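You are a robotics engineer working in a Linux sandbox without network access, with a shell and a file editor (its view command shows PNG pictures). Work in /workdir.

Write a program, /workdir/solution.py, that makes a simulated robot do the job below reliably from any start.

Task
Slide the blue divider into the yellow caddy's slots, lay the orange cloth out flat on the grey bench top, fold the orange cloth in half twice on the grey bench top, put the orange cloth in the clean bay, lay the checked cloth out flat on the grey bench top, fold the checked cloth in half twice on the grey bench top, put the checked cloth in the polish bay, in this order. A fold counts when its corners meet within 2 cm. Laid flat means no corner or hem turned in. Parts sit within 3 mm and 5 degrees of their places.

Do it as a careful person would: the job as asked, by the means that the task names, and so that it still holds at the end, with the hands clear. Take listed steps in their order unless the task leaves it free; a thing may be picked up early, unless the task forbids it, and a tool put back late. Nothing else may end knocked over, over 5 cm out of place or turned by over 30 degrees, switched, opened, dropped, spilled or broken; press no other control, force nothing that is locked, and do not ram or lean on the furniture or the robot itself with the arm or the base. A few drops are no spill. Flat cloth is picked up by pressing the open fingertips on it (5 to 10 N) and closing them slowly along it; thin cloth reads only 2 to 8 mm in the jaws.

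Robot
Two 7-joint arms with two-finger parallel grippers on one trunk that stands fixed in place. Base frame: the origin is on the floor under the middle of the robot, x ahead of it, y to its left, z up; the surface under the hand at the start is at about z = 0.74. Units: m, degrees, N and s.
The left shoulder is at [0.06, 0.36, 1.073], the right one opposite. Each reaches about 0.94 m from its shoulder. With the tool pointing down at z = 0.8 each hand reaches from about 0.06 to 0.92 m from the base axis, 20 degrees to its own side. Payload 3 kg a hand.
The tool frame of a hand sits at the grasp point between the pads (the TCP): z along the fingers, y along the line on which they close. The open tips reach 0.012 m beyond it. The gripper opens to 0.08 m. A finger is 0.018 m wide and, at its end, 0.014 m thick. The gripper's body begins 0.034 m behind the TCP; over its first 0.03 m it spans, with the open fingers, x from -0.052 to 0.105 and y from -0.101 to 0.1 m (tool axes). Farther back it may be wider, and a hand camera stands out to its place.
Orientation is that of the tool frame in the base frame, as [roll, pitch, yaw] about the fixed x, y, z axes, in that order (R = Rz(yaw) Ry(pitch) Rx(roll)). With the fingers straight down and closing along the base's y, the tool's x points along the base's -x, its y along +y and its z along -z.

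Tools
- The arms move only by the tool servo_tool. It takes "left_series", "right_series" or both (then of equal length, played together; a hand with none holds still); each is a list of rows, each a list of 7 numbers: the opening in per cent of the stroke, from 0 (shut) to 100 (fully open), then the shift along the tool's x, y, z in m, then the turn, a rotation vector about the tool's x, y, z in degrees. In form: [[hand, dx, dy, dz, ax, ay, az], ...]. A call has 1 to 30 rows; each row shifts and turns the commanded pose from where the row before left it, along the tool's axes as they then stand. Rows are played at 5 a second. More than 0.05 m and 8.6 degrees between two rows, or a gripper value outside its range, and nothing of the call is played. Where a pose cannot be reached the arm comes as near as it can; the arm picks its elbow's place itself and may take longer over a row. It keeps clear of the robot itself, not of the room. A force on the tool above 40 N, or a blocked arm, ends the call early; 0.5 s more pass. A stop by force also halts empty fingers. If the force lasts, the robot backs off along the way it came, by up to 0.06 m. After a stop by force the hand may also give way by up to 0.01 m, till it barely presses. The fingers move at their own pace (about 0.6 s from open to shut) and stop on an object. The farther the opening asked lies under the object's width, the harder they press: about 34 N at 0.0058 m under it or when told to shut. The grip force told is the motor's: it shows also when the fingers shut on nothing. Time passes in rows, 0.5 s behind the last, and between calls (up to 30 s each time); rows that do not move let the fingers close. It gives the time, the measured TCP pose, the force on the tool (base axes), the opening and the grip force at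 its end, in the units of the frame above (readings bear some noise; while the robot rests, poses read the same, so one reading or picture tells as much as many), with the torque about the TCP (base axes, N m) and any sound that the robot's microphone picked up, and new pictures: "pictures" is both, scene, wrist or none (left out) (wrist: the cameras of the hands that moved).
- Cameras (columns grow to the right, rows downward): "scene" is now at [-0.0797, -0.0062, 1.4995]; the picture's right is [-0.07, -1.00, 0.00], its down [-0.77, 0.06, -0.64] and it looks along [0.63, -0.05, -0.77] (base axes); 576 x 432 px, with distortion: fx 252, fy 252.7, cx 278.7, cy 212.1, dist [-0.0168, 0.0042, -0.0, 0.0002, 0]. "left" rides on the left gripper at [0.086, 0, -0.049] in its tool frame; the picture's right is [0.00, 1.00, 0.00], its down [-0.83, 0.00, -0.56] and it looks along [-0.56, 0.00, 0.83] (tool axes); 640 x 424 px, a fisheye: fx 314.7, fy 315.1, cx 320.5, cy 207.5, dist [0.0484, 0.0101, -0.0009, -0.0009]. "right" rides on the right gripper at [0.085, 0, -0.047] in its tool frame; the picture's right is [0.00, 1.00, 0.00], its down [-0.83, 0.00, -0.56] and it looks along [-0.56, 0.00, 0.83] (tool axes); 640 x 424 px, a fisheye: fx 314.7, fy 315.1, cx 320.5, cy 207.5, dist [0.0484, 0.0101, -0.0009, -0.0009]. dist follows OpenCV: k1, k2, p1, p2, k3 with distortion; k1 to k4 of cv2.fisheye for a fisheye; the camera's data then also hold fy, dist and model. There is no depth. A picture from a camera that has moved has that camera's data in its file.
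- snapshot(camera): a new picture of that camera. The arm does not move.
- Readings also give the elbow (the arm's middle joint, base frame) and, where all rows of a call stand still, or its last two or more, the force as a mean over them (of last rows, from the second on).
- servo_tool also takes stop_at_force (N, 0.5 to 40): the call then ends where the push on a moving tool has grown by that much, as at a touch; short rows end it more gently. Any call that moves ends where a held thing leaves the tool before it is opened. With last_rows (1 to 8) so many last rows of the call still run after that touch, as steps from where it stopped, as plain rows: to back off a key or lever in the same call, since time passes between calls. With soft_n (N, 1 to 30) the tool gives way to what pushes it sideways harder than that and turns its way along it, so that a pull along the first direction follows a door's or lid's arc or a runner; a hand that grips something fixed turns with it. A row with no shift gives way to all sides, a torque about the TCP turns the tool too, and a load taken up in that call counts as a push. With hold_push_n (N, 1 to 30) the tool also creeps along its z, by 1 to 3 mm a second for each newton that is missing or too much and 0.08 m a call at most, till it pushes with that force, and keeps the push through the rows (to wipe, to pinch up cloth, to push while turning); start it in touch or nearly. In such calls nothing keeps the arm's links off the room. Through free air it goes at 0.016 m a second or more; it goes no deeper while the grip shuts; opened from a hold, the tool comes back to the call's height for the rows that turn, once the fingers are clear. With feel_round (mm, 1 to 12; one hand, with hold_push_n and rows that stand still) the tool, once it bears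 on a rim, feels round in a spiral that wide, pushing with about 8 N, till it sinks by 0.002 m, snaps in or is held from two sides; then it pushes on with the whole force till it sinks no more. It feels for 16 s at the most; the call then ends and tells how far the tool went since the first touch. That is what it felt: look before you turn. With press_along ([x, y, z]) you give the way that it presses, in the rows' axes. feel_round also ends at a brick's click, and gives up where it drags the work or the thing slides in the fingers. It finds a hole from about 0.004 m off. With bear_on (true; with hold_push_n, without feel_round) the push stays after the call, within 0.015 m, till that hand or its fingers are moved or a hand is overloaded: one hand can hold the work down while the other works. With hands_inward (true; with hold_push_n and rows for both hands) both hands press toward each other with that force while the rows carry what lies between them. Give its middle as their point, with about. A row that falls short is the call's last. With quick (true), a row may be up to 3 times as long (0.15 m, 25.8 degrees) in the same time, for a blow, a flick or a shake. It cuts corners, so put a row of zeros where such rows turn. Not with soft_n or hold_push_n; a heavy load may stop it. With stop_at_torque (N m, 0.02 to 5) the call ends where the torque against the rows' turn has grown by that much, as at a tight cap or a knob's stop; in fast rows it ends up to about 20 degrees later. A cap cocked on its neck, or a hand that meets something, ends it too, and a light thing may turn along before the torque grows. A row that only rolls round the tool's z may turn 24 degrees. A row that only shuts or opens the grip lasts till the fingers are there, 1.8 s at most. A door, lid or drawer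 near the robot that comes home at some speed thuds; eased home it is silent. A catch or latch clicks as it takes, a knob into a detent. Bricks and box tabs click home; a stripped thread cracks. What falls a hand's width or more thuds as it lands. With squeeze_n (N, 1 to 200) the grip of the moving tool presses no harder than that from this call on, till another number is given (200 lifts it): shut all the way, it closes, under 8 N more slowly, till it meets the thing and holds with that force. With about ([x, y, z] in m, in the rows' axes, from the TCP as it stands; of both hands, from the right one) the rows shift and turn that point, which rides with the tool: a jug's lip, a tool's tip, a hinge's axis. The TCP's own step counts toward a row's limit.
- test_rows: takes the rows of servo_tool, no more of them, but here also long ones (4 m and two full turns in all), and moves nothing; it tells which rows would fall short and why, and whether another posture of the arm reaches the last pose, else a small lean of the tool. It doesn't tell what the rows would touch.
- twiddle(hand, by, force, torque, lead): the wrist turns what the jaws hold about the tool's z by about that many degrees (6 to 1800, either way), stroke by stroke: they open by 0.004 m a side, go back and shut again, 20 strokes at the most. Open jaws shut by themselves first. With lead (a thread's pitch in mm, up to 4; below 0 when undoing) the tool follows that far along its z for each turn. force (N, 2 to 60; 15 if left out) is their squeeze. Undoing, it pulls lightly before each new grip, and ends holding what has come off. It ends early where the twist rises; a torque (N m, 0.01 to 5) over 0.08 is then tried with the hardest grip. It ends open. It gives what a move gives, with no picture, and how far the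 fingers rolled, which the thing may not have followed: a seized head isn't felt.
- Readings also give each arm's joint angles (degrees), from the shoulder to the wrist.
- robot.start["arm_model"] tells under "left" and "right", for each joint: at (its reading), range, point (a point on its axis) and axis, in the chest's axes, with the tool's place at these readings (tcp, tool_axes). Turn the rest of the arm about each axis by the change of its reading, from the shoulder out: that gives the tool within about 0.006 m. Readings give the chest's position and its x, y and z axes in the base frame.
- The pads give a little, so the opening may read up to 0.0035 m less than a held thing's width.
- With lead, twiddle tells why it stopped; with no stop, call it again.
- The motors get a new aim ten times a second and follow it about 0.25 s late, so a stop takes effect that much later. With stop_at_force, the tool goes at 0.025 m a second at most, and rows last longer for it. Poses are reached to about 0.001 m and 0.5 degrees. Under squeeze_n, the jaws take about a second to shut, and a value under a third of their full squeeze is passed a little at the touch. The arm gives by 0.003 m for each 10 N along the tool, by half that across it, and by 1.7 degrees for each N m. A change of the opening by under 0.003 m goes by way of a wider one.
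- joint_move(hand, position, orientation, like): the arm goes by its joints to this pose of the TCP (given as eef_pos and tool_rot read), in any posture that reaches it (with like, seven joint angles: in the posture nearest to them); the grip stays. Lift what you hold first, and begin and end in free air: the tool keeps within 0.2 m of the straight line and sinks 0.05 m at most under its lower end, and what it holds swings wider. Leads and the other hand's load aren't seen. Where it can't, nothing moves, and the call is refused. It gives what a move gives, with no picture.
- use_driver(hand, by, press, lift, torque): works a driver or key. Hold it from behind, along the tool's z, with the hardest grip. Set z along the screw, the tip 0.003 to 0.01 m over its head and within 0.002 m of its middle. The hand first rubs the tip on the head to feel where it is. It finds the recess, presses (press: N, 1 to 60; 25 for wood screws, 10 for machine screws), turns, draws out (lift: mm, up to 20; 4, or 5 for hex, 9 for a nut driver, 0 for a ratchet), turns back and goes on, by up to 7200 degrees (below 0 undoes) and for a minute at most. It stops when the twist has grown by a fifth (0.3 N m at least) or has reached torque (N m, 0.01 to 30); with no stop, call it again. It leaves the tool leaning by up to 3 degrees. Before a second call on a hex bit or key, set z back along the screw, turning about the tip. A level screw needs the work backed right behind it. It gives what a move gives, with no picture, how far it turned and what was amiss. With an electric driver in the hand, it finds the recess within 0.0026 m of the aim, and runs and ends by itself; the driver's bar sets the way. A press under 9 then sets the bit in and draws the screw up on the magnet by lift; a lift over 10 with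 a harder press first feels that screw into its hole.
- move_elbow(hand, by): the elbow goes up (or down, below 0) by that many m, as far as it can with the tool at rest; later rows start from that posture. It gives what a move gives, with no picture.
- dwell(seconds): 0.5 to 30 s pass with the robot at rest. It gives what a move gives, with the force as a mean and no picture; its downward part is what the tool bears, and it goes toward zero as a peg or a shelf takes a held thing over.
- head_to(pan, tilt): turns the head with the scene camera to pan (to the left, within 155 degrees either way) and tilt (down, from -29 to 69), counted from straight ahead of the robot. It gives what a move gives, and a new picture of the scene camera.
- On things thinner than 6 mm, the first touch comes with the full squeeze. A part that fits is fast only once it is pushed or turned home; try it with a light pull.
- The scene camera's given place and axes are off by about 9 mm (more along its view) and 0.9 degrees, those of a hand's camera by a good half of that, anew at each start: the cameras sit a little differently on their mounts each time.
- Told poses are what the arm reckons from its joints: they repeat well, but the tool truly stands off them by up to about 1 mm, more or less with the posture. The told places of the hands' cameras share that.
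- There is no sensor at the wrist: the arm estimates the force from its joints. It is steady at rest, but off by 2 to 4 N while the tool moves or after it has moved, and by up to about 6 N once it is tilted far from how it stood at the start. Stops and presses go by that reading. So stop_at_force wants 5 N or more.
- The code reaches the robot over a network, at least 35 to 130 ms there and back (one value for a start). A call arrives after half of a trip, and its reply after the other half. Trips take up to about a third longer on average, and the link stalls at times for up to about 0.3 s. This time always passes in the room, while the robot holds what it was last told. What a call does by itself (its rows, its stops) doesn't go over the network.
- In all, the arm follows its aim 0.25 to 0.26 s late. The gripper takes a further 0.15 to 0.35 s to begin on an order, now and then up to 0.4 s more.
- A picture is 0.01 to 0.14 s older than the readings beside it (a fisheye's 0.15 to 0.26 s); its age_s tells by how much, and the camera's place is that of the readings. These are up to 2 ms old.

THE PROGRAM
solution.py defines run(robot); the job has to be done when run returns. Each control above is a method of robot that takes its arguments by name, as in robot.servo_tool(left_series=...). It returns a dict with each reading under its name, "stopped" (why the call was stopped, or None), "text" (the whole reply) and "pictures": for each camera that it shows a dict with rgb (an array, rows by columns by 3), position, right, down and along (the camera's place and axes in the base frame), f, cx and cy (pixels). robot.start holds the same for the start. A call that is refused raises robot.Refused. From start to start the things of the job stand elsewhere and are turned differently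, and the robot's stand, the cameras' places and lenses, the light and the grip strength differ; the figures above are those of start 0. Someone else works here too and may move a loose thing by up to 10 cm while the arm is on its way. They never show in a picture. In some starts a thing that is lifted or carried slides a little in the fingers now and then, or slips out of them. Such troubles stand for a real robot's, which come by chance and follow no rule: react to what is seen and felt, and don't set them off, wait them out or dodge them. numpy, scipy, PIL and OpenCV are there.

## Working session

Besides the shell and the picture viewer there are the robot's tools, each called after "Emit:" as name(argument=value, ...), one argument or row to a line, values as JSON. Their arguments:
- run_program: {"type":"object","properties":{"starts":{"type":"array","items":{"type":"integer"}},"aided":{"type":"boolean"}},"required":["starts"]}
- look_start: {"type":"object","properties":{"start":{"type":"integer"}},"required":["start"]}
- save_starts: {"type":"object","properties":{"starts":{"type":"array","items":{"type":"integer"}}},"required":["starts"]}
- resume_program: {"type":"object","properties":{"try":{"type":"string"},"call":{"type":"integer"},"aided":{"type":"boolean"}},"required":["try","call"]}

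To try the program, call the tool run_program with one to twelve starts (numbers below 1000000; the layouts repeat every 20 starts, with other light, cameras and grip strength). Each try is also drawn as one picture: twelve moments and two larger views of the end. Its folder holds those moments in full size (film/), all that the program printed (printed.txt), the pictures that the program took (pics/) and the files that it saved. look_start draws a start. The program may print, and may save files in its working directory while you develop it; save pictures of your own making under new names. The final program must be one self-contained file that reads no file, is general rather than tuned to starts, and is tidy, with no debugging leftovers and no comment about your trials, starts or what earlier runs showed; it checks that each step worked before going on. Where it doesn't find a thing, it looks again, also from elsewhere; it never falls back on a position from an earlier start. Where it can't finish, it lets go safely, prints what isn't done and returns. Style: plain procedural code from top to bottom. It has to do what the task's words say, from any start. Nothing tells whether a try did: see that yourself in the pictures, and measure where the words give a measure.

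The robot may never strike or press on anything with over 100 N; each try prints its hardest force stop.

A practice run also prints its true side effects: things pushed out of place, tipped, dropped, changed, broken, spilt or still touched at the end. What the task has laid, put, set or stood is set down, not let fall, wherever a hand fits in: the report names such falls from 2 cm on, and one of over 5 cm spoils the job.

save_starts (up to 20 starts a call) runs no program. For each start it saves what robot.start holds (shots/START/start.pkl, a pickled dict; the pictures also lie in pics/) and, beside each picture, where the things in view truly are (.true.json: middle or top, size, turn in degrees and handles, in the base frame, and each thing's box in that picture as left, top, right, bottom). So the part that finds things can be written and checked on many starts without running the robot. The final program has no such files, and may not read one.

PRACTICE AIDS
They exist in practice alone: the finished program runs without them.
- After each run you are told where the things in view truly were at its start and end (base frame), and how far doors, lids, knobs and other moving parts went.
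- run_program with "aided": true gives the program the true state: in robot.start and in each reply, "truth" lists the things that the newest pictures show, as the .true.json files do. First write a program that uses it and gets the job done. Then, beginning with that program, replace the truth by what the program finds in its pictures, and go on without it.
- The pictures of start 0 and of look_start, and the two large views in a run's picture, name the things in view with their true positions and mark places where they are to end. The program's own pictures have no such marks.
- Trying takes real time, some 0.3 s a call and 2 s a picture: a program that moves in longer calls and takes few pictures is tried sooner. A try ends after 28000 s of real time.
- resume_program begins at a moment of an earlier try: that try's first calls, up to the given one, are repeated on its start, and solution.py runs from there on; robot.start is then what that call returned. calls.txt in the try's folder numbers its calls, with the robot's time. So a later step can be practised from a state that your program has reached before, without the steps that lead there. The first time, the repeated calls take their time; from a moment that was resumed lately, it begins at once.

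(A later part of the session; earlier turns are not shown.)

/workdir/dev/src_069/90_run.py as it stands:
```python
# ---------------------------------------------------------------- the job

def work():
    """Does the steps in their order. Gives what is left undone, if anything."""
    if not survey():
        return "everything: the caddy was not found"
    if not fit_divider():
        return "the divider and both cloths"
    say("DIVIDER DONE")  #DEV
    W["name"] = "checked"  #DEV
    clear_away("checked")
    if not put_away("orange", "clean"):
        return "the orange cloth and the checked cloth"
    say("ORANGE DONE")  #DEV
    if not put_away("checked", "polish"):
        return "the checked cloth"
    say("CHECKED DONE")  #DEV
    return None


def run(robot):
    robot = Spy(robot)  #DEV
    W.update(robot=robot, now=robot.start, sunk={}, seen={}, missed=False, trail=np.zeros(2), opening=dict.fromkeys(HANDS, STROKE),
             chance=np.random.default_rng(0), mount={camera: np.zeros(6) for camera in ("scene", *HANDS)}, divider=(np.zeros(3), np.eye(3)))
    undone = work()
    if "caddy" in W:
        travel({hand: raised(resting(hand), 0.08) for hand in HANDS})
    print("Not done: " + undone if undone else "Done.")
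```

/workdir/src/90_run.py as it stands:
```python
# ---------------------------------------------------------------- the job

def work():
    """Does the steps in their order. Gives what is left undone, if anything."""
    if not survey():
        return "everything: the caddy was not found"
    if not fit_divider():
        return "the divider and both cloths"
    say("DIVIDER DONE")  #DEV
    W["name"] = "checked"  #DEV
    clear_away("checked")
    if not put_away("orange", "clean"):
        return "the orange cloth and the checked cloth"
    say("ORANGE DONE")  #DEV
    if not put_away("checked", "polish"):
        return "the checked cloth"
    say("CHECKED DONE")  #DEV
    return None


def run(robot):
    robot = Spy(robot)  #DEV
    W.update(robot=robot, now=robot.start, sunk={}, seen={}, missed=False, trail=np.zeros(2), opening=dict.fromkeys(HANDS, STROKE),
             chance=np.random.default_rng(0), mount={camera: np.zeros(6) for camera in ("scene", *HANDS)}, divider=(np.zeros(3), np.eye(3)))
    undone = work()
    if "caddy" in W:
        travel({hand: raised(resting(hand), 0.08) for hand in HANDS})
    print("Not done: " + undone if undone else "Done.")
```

```bash
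cd /workdir && cat src/10_motion.py src/40_cloth.py src/50_handling.py
```

```text
import cv2
import numpy as np
from scipy.optimize import least_squares
from scipy.spatial.transform import Rotation

# Measures of the bench, the parts and the hands (m).
BENCH = 0.74
FLOOR = BENCH + 0.004
CADDY = np.array([0.3793, 0.1995, 0.054])
LABEL = np.array([0.0402, 0.12, 0.0])
BAY = 0.095
DIVIDER = np.array([0.189, 0.004, 0.067])
OFF_MIDDLE = 0.022
CLOTH = 0.274
TIP = 0.012
FINGER = 0.018
STROKE = 0.08
PRESS = 0.0022
PINCH = 0.04
LENS = np.array([0.086, 0.0, -0.049])
SHOULDER = {"left": np.array([0.06, 0.36]), "right": np.array([0.06, -0.36])}
MID_HEADING = {"left": -55.0, "right": 55.0}
HANDS = ("left", "right")

# Steps that fail are tried again until the robot's clock shows this many seconds.
PATIENCE = 3600

# What is known of the robot and the room during a run.
W = {}


# ---------------------------------------------------------------- moving
# A pose is [x, y, z, heading, lean, roll]. With no lean or roll the fingers point
# down, close across the heading, and the hand's camera looks along the heading.

def unit(v):
    return v / np.linalg.norm(v)


def bearing(v):
    return np.degrees(np.arctan2(v[1], v[0]))


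def toward(heading):
    return np.array([np.cos(np.radians(heading)), np.sin(np.radians(heading))])


def wrap(angle, middle, span=360.0):
    return (angle - middle + span / 2) % span - span / 2 + middle


def spin(heading):
    return Rotation.from_euler("z", heading, degrees=True).as_matrix()


def tool_axes(p):
    return Rotation.from_euler("ZYX", [p[3], -p[4], p[5]], degrees=True).as_matrix() * [-1, 1, -1]


def pose(hand):
    axes = Rotation.from_euler("xyz", W["now"][hand + "_tool_rot"], degrees=True).as_matrix()
    heading, pitch, roll = Rotation.from_matrix(axes * [-1, 1, -1]).as_euler("ZYX", degrees=True)
    return np.array([*W["now"][hand + "_eef_pos"], wrap(heading, MID_HEADING[hand]), -pitch, roll])


def poses(hands):
    return {hand: pose(hand) for hand in hands}


def above(xy, height, heading, lean=0.0, roll=0.0):
    """The pose with the fingertips this high over the bench."""
    under = TIP * np.cos(np.radians(lean)) + FINGER / 2 * abs(np.sin(np.radians(lean)))
    return np.array([xy[0], xy[1], BENCH + under + height, heading, lean, roll])


def lens_at(x, y, z, heading, lean=-24.0):
    """The pose that brings the hand's camera to this place."""
    p = np.array([x, y, z, heading, lean, 0.0])
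    p[:3] -= tool_axes(p) @ LENS
    return p


def raised(p, by):
    return p + [0, 0, by, 0, 0, 0]


def play(paths, openings=None, pressing=False, **options):
    """Plays up to 30 poses a hand, one to a row. With no openings for the rows, those in W["opening"] hold.

    A pressing hand stays above its last pose, and its next rows count from that pose.
    """
    for hand, path in paths.items():
        last, rows = raised(pose(hand), -W["sunk"].pop(hand, 0.0)), []
        for i, p in enumerate(path):
            if openings is not None:
                W["opening"][hand] = float(openings[i])
            axes = tool_axes(last)
            turn = Rotation.from_matrix(axes.T @ tool_axes(p)).as_rotvec(degrees=True)
            rows.append([100 * W["opening"][hand] / STROKE, *(axes.T @ (p[:3] - last[:3])).tolist(), *turn.tolist()])
            last = p
        options[hand + "_series"] = rows
    W["now"] = W["robot"].servo_tool(**options)
    if pressing and not W["now"]["stopped"]:
        W["sunk"].update({hand: np.clip(pose(hand)[2] - path[-1][2], 0, 0.008) for hand, path in paths.items()})
    return W["now"]["stopped"]


def move(ways, step=0.042, rest=0, **options):
    """Takes each hand through its poses, the hands in step. True if all arrive."""
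    ways = {hand: np.atleast_2d(way) for hand, way in ways.items()}
    paths = {hand: [pose(hand)] for hand in ways}
    for i in range(max(len(way) for way in ways.values())):
        legs = {hand: way[min(i, len(way) - 1)] - paths[hand][-1] for hand, way in ways.items()}
        count = max(max(np.linalg.norm(d[:3]) / step, np.abs(d[3:]).sum() / 8.4) for d in legs.values())
        count = max(1, int(np.ceil(count)))
        for hand, d in legs.items():
            paths[hand] += [paths[hand][-1] + d * (k + 1) / count for k in range(count)]
    paths = {hand: path[1:] + path[-1:] * rest for hand, path in paths.items()}
    lead = next(iter(paths))
    while paths[lead]:
        part = {hand: path[:30] for hand, path in paths.items()}
        stopped, done = play(part, **options), 30
        off = [np.abs(pose(hand) - path[-1]) for hand, path in part.items()]
        if stopped and "left the tool" in stopped and held(ways):
            # A thick pinch of cloth has only settled in the fingers.
            done = max(1, np.argmin([np.abs(p - pose(lead))[:3].sum() for p in part[lead]]))
        elif stopped or max(max(d[:3].max() / 0.008, d[3:].max() / 4) for d in off) > 1:
            if not (stopped and "as much as" in stopped): log("   SHORT", np.round(off, 3).tolist(), W["now"]["text"].split("\n")[-1][:250])  #DEV
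            return False
        paths = {hand: path[done:] for hand, path in paths.items()}
    return True


def grip(hands, opening, rows=1, **options):
    """Sets the opening of these hands, which stand still."""
    for hand in hands:
        W["opening"][hand] = opening
    return play({hand: [pose(hand)] * rows for hand in hands}, **options)


def width(hand):
    return W["now"][hand + "_grip_width"]


def held(hands):
    return all(0.0012 < width(hand) < 0.02 for hand in hands)


def let_go(hands, opening=0.035, away=(0, 0, 0.06)):
    grip(hands, opening)
    move({hand: pose(hand) + [*away, 0, 0, 0] for hand in hands}, step=0.025)


def straighten(hand):
    """Swings the elbow back over the line from the shoulder to the hand, away from the wall."""
    p, q = pose(hand), W["now"][hand + "_joint angles"]
    aim, mirror = bearing(p[:2] - SHOULDER[hand]), -1 if hand == "left" else 1
    like = [mirror * aim, q[1], 0.0, q[3], 0.0, q[5], mirror * (aim - p[3])]
    log("   straighten", hand, q)  #DEV
    try:
        W["now"] = W["robot"].joint_move(hand=hand, position=p[:3].tolist(), orientation=W["now"][hand + "_tool_rot"], like=[float(a) for a in like])
    except W["robot"].Refused:
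        log("   REFUSED")  #DEV
        pass


def travel(goals, height=0.10, **options):
    """Brings free hands to their goals, the fingertips at least this high on the way."""
    ways, level = {}, BENCH + TIP + height
    for hand, goal in goals.items():
        if abs(W["now"][hand + "_joint angles"][2]) > {"left": 45, "right": 18}[hand]:
            move({hand: raised(pose(hand), max(0, level - pose(hand)[2]))})
            straighten(hand)
        way = np.atleast_2d(goal)
        start = pose(hand)
        ways[hand] = [raised(start, max(0, level - start[2])), raised(way[0], max(0, level - way[0][2])), *way]
    return move(ways, **options)


def resting(hand):
    """Where a hand waits, out of the other's way."""
    y = W["caddy"][1]
    return above([0.52, y - 0.04], 0.16, -90) if hand == "left" else above([0.60, y - 0.56], 0.20, 80)


# ---------------------------------------------------------------- cloths in pictures

def cloth_in(picture, name, height=0.003):
    """The cloth's outline at this height over the bench, as points 4 mm apart, and whether all of it shows."""
    cell, x0, y0 = 0.002, W["front"] - 0.06, W["wall"] + 0.004
    view, clear = top_view(picture, (x0, x0 + 0.74), (y0, W["caddy"][1] + 0.35), BENCH + height, cell)
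    tone = cv2.GaussianBlur(balanced(view), (0, 0), 0.6)
    red, green, blue = np.moveaxis(tone / (tone.mean(2, keepdims=True) + 0.03), 2, 0)
    if name == "orange":
        mask = (red - green > 0.42) & (green > 0.9 * blue) & (green < 0.66 * red)
    else:
        squares = clear & (green - red > 0.10) & (green - blue > 0.06)
        foreign = grown((red - blue > 0.27) | (green - blue > 0.45) | (blue - green > 0.2), 1)
        mask = (green - blue > 0.045) & grown(squares, 16) & ~foreign
    mask = cv2.morphologyEx((mask & clear).astype(np.uint8), cv2.MORPH_OPEN, np.ones((3, 3), np.uint8))
    parts = blobs(mask, 600)
    if not parts:
        return None, False
    part = filled(parts[0])
    rim = rim_of(part)[:, ::-1] * cell + [x0, y0]
    rim = np.mean([np.roll(rim, k, 0) for k in (-1, 0, 1)], axis=0)
    way = np.concatenate([[0], np.cumsum(np.linalg.norm(np.diff(rim, axis=0), axis=1))])
    even = np.arange(0, way[-1], 0.004)
    return np.column_stack([np.interp(even, way, rim[:, k]) for k in (0, 1)]), not (grown(part, 3) & ~clear).any()


def area_of(outline):
    return cv2.contourArea(outline.astype(np.float32))


def centre_of(outline):
    m = cv2.moments(outline.astype(np.float32))
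    return np.array([m["m10"], m["m01"]]) / m["m00"]


def depth_in(outline, points):
    """How far each point lies inside the outline."""
    ring = outline.astype(np.float32)
    return np.array([cv2.pointPolygonTest(ring, (float(x), float(y)), True) for x, y in points])


def look_at(name):
    """The cloth's outline, seen from above by the right hand; None if it is nowhere to be seen."""
    middle = np.array([W["front"] + 0.22, W["caddy"][1] - 0.37])
    places = [middle + d for d in ([0, 0], [0.15, -0.25], [0.15, 0.15], [-0.05, 0.28])]
    spot, outline = W["seen"].get(name, middle), None
    for _ in range(6):
        spot, last = np.clip(spot, [0.46, W["wall"] + 0.16], [0.66, W["caddy"][1] - 0.25]), outline
        picture = view_from("right", lens_at(*spot, 1.21, 90))
        W["picture"] = picture  #DEV
        outline, whole = cloth_in(picture, name)
        if outline is not None:
            W["seen"][name] = spot = (outline.min(0) + outline.max(0)) / 2
        elif places:
            spot = places.pop(0)
        if whole or (outline is None and not places) or (outline is not None and last is not None):
            break
    snapshot_log(name, outline)  #DEV
    return outline


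def rectangle_around(outline, size, ahead=0.0):
    """The corners of the rectangle of this size whose sides run along most of the outline.

    Seen roughly along the heading ahead, they come as far left, far right, near right, near left; size is (along, across).
    """
    best = (-np.inf, None)
    for heading in ahead + np.arange(-45, 45, 1.0):
        axes = spin(heading)[:2, :2]
        points = outline @ axes
        low, high = np.percentile(points, [3, 97], axis=0)
        options = np.array([low + size / 2, (low + high) / 2, high - size / 2])
        for middle in ([a, b] for a in options[:, 0] for b in options[:, 1]):
            outside = (np.abs(points - middle) - size / 2).max(1)
            score = np.exp(-(outside / 0.006) ** 2).sum() - (outside > 0.012).sum()
            if score > best[0]:
                best = (score, (middle + np.array([[1, 1], [1, -1], [-1, -1], [-1, 1]]) * size / 2) @ axes.T)
    return best[1]


def trued(outline, corners):
    """The corners at which the outline's sides meet, each side taken as a straight line near the rectangle's."""
    lines = []
    for a, b in zip(corners, np.roll(corners, -1, 0)):
        p, q = (np.median(nearest(outline, a + np.linspace(*part, 15)[:, None] * (b - a)), axis=0) for part in ((0.08, 0.45), (0.55, 0.92)))
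        lines.append(np.cross([*p, 1], [*q, 1]))
    meets = np.cross(np.roll(lines, 1, 0), lines)
    return np.clip(meets[:, :2] / (meets[:, 2:] + 1e-12), corners - 0.1, corners + 0.1)


def nearest(outline, points):
    return outline[np.linalg.norm(outline[None] - points[:, None], axis=2).argmin(1)]


def own_corners(outline, corners):
    """The outline's points that stand out farthest toward the rectangle's corners."""
    outward = corners - corners.mean(0)
    return outline[(outward @ outline.T).argmax(1)]


def sides_of(corners):
    return np.linalg.norm(np.roll(corners, -1, 0) - corners, axis=1)


def measure(outline, size, ahead=0.0):
    """Takes the outline as a four-sided shape of about this size.

    Gives its corners, how far the outline stays from the worst of them, and how far it strays from the sides.
    """
    corners = trued(outline, rectangle_around(outline, size, ahead))
    sides = np.vstack([a + np.linspace(0.1, 0.9, 17)[:, None] * (b - a) for a, b in zip(corners, np.roll(corners, -1, 0))])
    blunt, inside = (np.linalg.norm(nearest(outline, points) - points, axis=1).max() for points in (corners, sides))
    return corners, blunt, max(inside, -depth_in(corners, outline).min())


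def tips_of(outline):
    """The places of the outline's tips in it, each with a score for being a corner of the cloth.

    What hung lowest is a corner, and what was held seldom is, so it counts where a tip lies along the trail of the last laying.
    """
    before, after = np.roll(outline, 4, 0) - outline, np.roll(outline, -4, 0) - outline
    angle = np.abs(wrap(bearing(before.T) - bearing(after.T), 0))
    hull = cv2.convexHull(outline.astype(np.float32))[:, 0]
    sharpest = angle <= np.min([np.roll(angle, k) for k in range(-4, 5)], axis=0)
    tips = []
    for i in np.flatnonzero(sharpest & (angle < 150) & (depth_in(hull, outline) < 0.008)):
        score = 1.7 * np.clip((128 - angle[i]) / 20, 0, 1)
        if W["trail"].any():
            way = (outline - outline[i]) @ W["trail"]
            score += 0.5 * max(0, 1 - way.max() / 0.10) - 1.4 * max(0, 1 + way.min() / 0.04)
        tips.append((i, score))
    return tips


def hems_of(outline, doubt):
    """Pairs of tips that may be the ends of one hem, the likeliest first; with doubt, chance has a part in their scores.

    A hem runs along the outline for about its own length and has the cloth on one side.
    """
    tips, hems = tips_of(outline), []
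    for k, (i, first) in enumerate(tips):
        for j, second in tips[:k]:
            a, b, along = outline[i], outline[j], 0.004 * min(i - j, len(outline) + j - i)
            beside = (outline - a) @ toward(bearing(b - a) + 90)
            less, more = sorted((beside.max(), -beside.min()))
            if 0.135 < np.linalg.norm(a - b) < CLOTH + 0.025:
                hems.append((first + second - 22 * abs(along - CLOTH) + 9 * more - 14 * less + doubt * W["chance"].normal(), a, b))
    return sorted(hems, key=lambda hem: -hem[0])


# ---------------------------------------------------------------- handling cloth
# A hold is (place, heading, lean); holds come in a dict by hand.

def lane():
    """The y along which the left hand lays cloth down, clear of the caddy."""
    return W["caddy"][1] - 0.255


def free_at(hand, xy, heading, lean=0.0):
    """Whether the hand reaches the bench there, clear of the wall and the caddy."""
    reach = np.linalg.norm(xy - 0.2 * np.sin(np.radians(lean)) * toward(heading) - SHOULDER[hand])
    if not 0.30 < reach < 0.805 or abs(heading - MID_HEADING[hand]) > 125 or xy[0] < W["front"] + 0.02:
        return False
    body = [[a, b] for a in (-0.112, -0.03, 0.052) for b in (-0.10, -0.05, 0, 0.05, 0.10) if a > -0.1 or abs(b) < 0.06]
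    body = xy + np.array(body) @ spin(heading)[:2, :2].T
    return body[:, 1].min() > W["wall"] + 0.015 and (np.abs(by_caddy(body)) - CADDY[:2] / 2).max(1).min() > 0.003


def leans(gap):
    """How far the left and the right hand lean apart to keep their wrists clear, with the fingers this far apart."""
    both = max(0.205 - gap, 0) / 0.2
    left = max(both / 2, min(both, 0.26))
    return np.degrees(np.arcsin([left, both - left]))


def spot_near(outline, tip, heading, fingers):
    """The place on the cloth nearest to one of its tips; with fingers, both open fingertips stand on the cloth there."""
    grid = tip + np.mgrid[-0.045:0.046:0.003, -0.045:0.046:0.003].reshape(2, -1).T
    finger = (PINCH / 2 + 0.007) * toward(heading + 90)
    lack = 4 * (0.014 - depth_in(outline, grid)).clip(0)
    for side in (-1, 1):
        lack += 1.25 * fingers * (0.004 - depth_in(outline, grid + side * finger)).clip(0)
    return grid[np.argmin(np.linalg.norm(grid - tip, axis=1) + lack)]


def pair_holds(a, b):
    """Holds for both hands at these places, the fingers closing across the line between them; None if out of reach."""
    left, right = (a, b) if a[1] > b[1] else (b, a)
    heading, gap = bearing(right - left), np.linalg.norm(right - left)
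    if gap < 0.09 or not bearing(left - SHOULDER["left"]) - 118 < heading < bearing(right - SHOULDER["right"]) - 60:
        return None
    holds = {"left": (left, heading, leans(gap)[0]), "right": (right, heading + 180, leans(gap)[1])}
    return holds if all(free_at(hand, *holds[hand]) for hand in HANDS) else None


def tip_holds(outline, a, b):
    """Holds at two of the outline's tips; after a pinch that has missed, farther in."""
    return pair_holds(*(spot_near(outline, tip, bearing(b - a), W["missed"]) for tip in (a, b)))


def hem_holds(outline, a, b, depth):
    """Holds this far inside the cloth's edge from a to b."""
    along = unit(b - a)
    inward = toward(bearing(along) + 90)
    inward *= np.copysign(depth, inward @ (centre_of(outline) - a))
    spots = [a + FINGER * along + inward, b - FINGER * along + inward]
    return pair_holds(*spots) if depth_in(outline, spots).min() > 0.005 else None


def gap_of(holds):
    return np.linalg.norm(holds["left"][0] - holds["right"][0])


def touch(holds, opening, level=0.0):
    """Sets the open fingertips on the cloth, which lies at this level over the bench. Arms in each other's way lean farther apart."""
    for hand in holds:
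        W["opening"][hand] = opening
    for spare in (0, 3, 6):
        ways = {hand: [above(xy, level + height, heading, min(lean + spare, 20), *roll) for height in (0.07, 0.025, 0.009, 0.004, 0.001)]
                for hand, (xy, heading, lean, *roll) in holds.items()}
        if travel({hand: ways[hand][:2] if hand in ways else resting(hand) for hand in HANDS}, height=0.07 + level):
            move({hand: way[2:] for hand, way in ways.items()}, step=0.009, rest=1)
            say("touch", holds)  #DEV
            return True
        if W["now"]["stopped"]:
            break
    return False


def gather(start, opening, press, pinned=(0.0, 0.0), stride=0.005):
    """Closes the fingers slowly along the cloth, pressing this far below the start. With pinned, the finger on that side stays put."""
    gap = opening
    for _ in range(4):
        gaps = [gap, *np.linspace(gap, 0, int(gap / stride) + 2), 0, 0]
        creep = [np.array([*np.multiply(pinned, opening - g) / 2, -press - 0.0002 * (i % 2), 0, 0, 0]) for i, g in enumerate([gap, *gaps[:-1]])]
        if not play({hand: [p + shift for shift in creep] for hand, p in start.items()}, gaps, True, squeeze_n=30):
            break
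        gap, press = min(gap, max(width(hand) for hand in start)), 0.8 * press
    say("pinch", start)  #DEV


def pinch(holds, opening, press=PRESS, pinned=(0.0, 0.0), level=0.0):
    """Presses the open fingertips on the cloth and closes them. True if each hand has some."""
    if not touch(holds, opening, level):
        return False
    W["trail"] = np.zeros(2)
    gather(poses(holds), opening, press, pinned)
    W["missed"] = not held(holds)
    if W["missed"]:
        let_go(holds)
    return not W["missed"]


def slide(holds, shift, turn=0.0, opening=0.02):
    """Draws the cloth along the bench under the pressing fingertips, and turns it about their middle."""
    if touch(holds, opening):
        down = {hand: raised(pose(hand), -0.7 * PRESS) for hand in holds}
        middle = np.mean([p[:2] for p in down.values()], axis=0)
        move({hand: [np.array([*(middle + t * shift + spin(t * turn)[:2, :2] @ (p[:2] - middle)), p[2], p[3] + t * turn, *p[4:]])
                     for t in np.linspace(-0.06, 1, 18).clip(0) ** 1.7] for hand, p in down.items()}, step=0.03, rest=1, pressing=True)
        say("slid", holds)  #DEV
        move({hand: raised(pose(hand), 0.03) for hand in holds}, step=0.015)


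def abreast(gap, x, y, height, tilt=0.0, heading=-90.0):
    """Poses for both hands side by side, the left one at x, y; with tilt the fingers point toward the robot."""
    return {"left": above([x, y], height, heading, leans(gap)[0], -tilt),
            "right": above([x, y] + gap * toward(heading), height, heading + 180, leans(gap)[1], tilt)}


def carry(gap, course, **options):
    """Takes both hands side by side through a course. True if they still hold the cloth."""
    return move({hand: [abreast(gap, *stop)[hand] for stop in course] for hand in HANDS}, **options) and held(HANDS)


def hoist(starts, *heights):
    """Lifts the hands to these heights over their starts; two hands lean a little apart as they rise."""
    apart = np.array([0, 0, 0, 0, 4 * (len(starts) - 1), 0])
    return move({hand: [raised(p, height) + apart for height in heights] for hand, p in starts.items()}, step=0.025) and held(starts)


def set_down(hands):
    """Brings whatever the hands still hold back over the bench, lowers it and lets go."""
    say("SET DOWN", hands)  #DEV
    if any(held([hand]) for hand in hands):
        inward = max(0.0, W["front"] + 0.25 - min(pose(hand)[0] for hand in hands))
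        upright = {hand: pose(hand) * [1, 1, 1, 1, 1, 0] + [inward, 0, 0.02, 0, 0, 0] for hand in hands}
        move({hand: [p, above(p[:2], 0.03, *p[3:])] for hand, p in upright.items()}, step=0.03)
    let_go(hands)


def draw_in(gap, length, course, away=(0, 0, 0.06)):
    """Lets the held cloth down before the bench's edge and draws it in over that edge, which smooths it."""
    out, y, lean = W["front"] - 0.035, lane(), leans(gap)[0]
    fine = carry(gap, [(out, y, length, 45 - 0.8 * lean), (out, y, 0.045 + 0.0006 * lean, 45 - 0.8 * lean)], rest=1)
    say("out")  #DEV
    if fine and carry(gap, course, step=0.025):
        say("laid")  #DEV
        let_go(HANDS, 0.03, away)
        return True
    set_down(HANDS)
    return False
```

```bash
cd /workdir && cat dev/t_h.py dev/t_line.py dev/aid.py build.sh
```

```text
import sys,re,glob,json,pickle,numpy as np
def C(l): return np.array(json.loads(re.search(r'(\[\[.*?\]\])',l).group(1)),float)
R=[]
for run in sys.argv[1].split(','):
  for f in sorted(glob.glob('/workdir/runs/%s_start*/log.txt'%run)):
    L=open(f).read().split('\n'); st=re.search(r'start(\d+)',f).group(1)
    front=pickle.load(open(f[:-7]+'top01.pkl','rb'))['W']['front']
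    for i,l in enumerate(L):
        if l.startswith('look'): look=l[4:6]
        if l.startswith('state'): share=l.split()[3]; nm=l.split()[1][:3]
        if l.startswith('try hem'): k=l.split()[2]
        if l.startswith('pinch'): w=re.findall(r' w([\d.]+)',l)
        if l.startswith('at edge'):
            x=np.mean([json.loads(p)[0] for p in re.findall(r'[LR] (\[.*?\])',l)]); w2=re.findall(r' w([\d.]+)',l)
            S=[m for m in L[i:i+40] if m.startswith('state')][:2]; c=[C(m) for m in L[i:i+40] if m.strip().startswith('seen')][:2]
            if len(S)<2: continue
            n=np.argsort(c[0][:,0])
            R.append((k,1000*(x-front),'%s %s/%s %s H%s %s x%3.0f w %s -> %s | low %s far %3.0f | %s %s'%(run,st,look,nm,k,share,1000*(x-front),'/'.join(w),'/'.join(w2),(c[0][n[:2],2]-740).astype(int).tolist(),c[0][n[2:],0].mean()-1000*front,S[0].split()[3],S[1].split()[3])))
for r in sorted(R): print(r[2])
# one-line timeline per try
import sys,re,glob
for f in sorted(glob.glob('/workdir/runs/%s_start*/log.txt'%sys.argv[1]),key=lambda f:int(re.search(r'start(\d+)',f).group(1))):
    if len(sys.argv)>2 and re.search(r'start(\d+)',f).group(1) not in sys.argv[2].split(','): continue
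    s=''; look=0; t=0
    for l in open(f):
        m=re.search(r' t=(\d+)',l); t=int(m.group(1)) if m else t
        if l.startswith('look'): look=int(re.match(r'look(\d+)',l).group(1))
        elif l.startswith('state'): s+=' %d:%s'%(look,re.search(r'share (\S+)',l).group(1).lstrip('0'))
        elif re.match(r'hem \d|turn \d',l): s+=l[0].upper()+l.split()[1]
        elif l.startswith('slide'): s+='S'
        elif l.startswith('shove'): s+='V'
        elif l.startswith('pair'): s+='P'+('f' if 'True' in l else '')
        elif l.startswith('unfold'): s+=' U'+l.split()[1][1:]
        elif l.startswith('dragged'): s+='d'
        elif l.startswith('draw'): s+='D'
        elif l.startswith('fetch'): s+=' FETCH'
        elif l.startswith('pinch'): s+='[%s]'%'/'.join('%.0f'%float(x) if not 2.5<float(x)<5.5 else x for x in re.findall(r' w([\d.]+)',l))
        elif l.startswith('SET DOWN'): s+='!'
        elif l.startswith('RESTORED'): s+='R'
        elif 'STOP call' in l: s+='*' if 'limit' in l else '^'
        elif 'SHORT' in l: s+='~'
        elif l.startswith('FOLD_') and 'True' in l: s+=' <F%d'%(1 if 'FIRST' in l else 2)
        elif l.startswith('FOLDED'):
            p=re.search(r'PAIRS \[(.*)\]',l); p=[int(float(x)) for x in p.group(1).split()] if p else [0]*6
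            s+=' %d:%s%d>'%(look,'ok' if 'True' in l else 'BAD',p[1] if p[5]>200 else p[5])
        elif l.startswith('STOWED'):
            p=re.search(r'PAIRS \[(.*)\]',l); s+=' STOWED%s'%(int(float(p.group(1).split()[-1])) if p else '')
        elif 'DONE' in l: s+=' ##%s %d##'%(l.split()[0],t)
    print(re.search(r'start(\d+)',f).group(1),s,'t=%d'%t,'\n')

import time
STARTS={0: [0.543, 0.2934, 0.9866], 1: [0.4734, 0.2556, 1.0824], 2: [0.5218, 0.212, 1.0417], 3: [0.5691, 0.2068, 1.0203], 4: [0.5251, 0.1282, 0.9927], 5: [0.6208, 0.2337, 1.0762], 6: [0.5815, 0.1917, 0.9908], 7: [0.5793, 0.2485, 0.992], 8: [0.5557, 0.1659, 1.095], 9: [0.6393, 0.2428, 1.0041], 10: [0.4792, 0.0734, 0.9965], 11: [0.6127, 0.2671, 1.0768], 12: [0.5164, 0.1738, 1.0063], 13: [0.5843, 0.2169, 1.0846], 14: [0.6298, 0.282, 1.0693], 15: [0.5476, 0.2002, 1.0675], 16: [0.5257, 0.1527, 0.9993], 17: [0.534, 0.1495, 1.0515], 18: [0.5488, 0.2823, 1.0899], 19: [0.6439, 0.2283, 1.0689]}
LOG=open("log.txt","w")
T0=time.time()
def log(*a):
    print(*a,file=LOG,flush=True)
def start_no():
    p=np.array(W["robot"].start["left_eef_pos"])
    return min(STARTS,key=lambda i:np.linalg.norm(p-STARTS[i]))
TR={}
def note(r):
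    if r and r.get("truth"):
        for o in r["truth"]: TR[o["name"]]=o
def truth(name):
    t=TR.get(name)
    if name=="blue divider" and t: return (t["centre"],t["yaw"],t["tilt"])
    if name=="yellow wiper caddy" and not t: return {"centre":None}
    return t
class Spy:
    def __init__(s,r):
        s.r=r; s.start=r.start; s.Refused=r.Refused; s.n=0; note(r.start)
    def __getattr__(s,k):
        f=getattr(s.r,k)
        def g(**kw):
            out=f(**kw); s.n+=1; note(out)
            if out.get("stopped") and "as much as was asked" not in out["stopped"]: log("   STOP call",s.n,out["stopped"][:150])
            return out
        return g

def say(tag="",hands=("left","right")):
    n = W["now"]
    log(tag, "#%d t=%.0f(%.0f)" % (W["robot"].n,n["clock"],time.time()-T0), *["| %s %s F%s w%.1f" % (h[0].upper(), np.round(n[h + "_eef_pos"],4).tolist(), n[h + "_wrist_force"], 1000*n[h + "_grip_width"]) for h in hands], "elb %.2f" % (n["right_elbow"][1]-W.get("wall",0)), np.round(n["right_joint angles"]).astype(int).tolist())
def cl(name,tag="",cam=None):
    if cam and TR: photo(cam)
    t = truth(name+" cloth")
    if not t: return
    c=np.array(t["own_corners"])
    log("   ",tag, name[:3], np.round(c*1000).astype(int).tolist(), "open",t["lies_open"], "top",t["top_z"],"sides",np.round(1000*np.linalg.norm(c-np.roll(c,-1,0),axis=1)).astype(int).tolist())
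    return c
SHOT=[0]
def snapshot_log(name,outline):
    import pickle
    SHOT[0]+=1
    say("look%02d"%SHOT[0],[])
    cl(name,"seen")
    x0,y0=W["front"]-0.03,W["wall"]
    v,_=top_view(W["picture"],(x0,x0+0.56),(y0,y0+0.72),BENCH+0.003,0.0015)
    v=np.clip(balanced(v)*130,0,255).astype(np.uint8)[:,:,::-1].copy()
    px=lambda p:(int((p[1]-y0)/0.0015),int((p[0]-x0)/0.0015))
    if outline is not None:
        for p in outline[::3]: cv2.circle(v,px(p),0,(255,255,0),-1)
    t=truth(name+" cloth")
    if t:
        for p in t["own_corners"]: cv2.circle(v,px(p),3,(0,255,255),1)
    cv2.imwrite("top%02d.png"%SHOT[0],v[::-1,::-1])
    pickle.dump(dict(name=name,outline=outline,truth=t,call=W["robot"].n,W={k:W[k] for k in ("front","wall","caddy","mount","picture")}),open("top%02d.pkl"%SHOT[0],"wb"))
def tr(name=None):
    return np.array(truth((name or W["name"])+" cloth")["own_corners"])
def off_true(points):
    if not truth(W["name"]+" cloth"): return None
    return np.round(1000*np.linalg.norm(tr()[None,:,:2]-np.array(points)[:,None],axis=2).min(1))
def pairs(name):
    if not truth(name+" cloth"): return None
    t=tr(name); return np.round(np.sort([np.linalg.norm(p-q) for k,p in enumerate(t) for q in t[:k]])*1000)

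PATIENCE=1400
#!/bin/bash
# build.sh dev [runfile] | final
cd /workdir/src
if [ "$1" = final ]; then cat [0-8]*.py 90_run.py | grep -v '#DEV' > ../solution.py
else cat [0-8]*.py ../dev/aid.py ../dev/res.py ${2:-90_run.py} > ../solution.py; fi
python3 -m py_compile ../solution.py && wc -l ../solution.py
```

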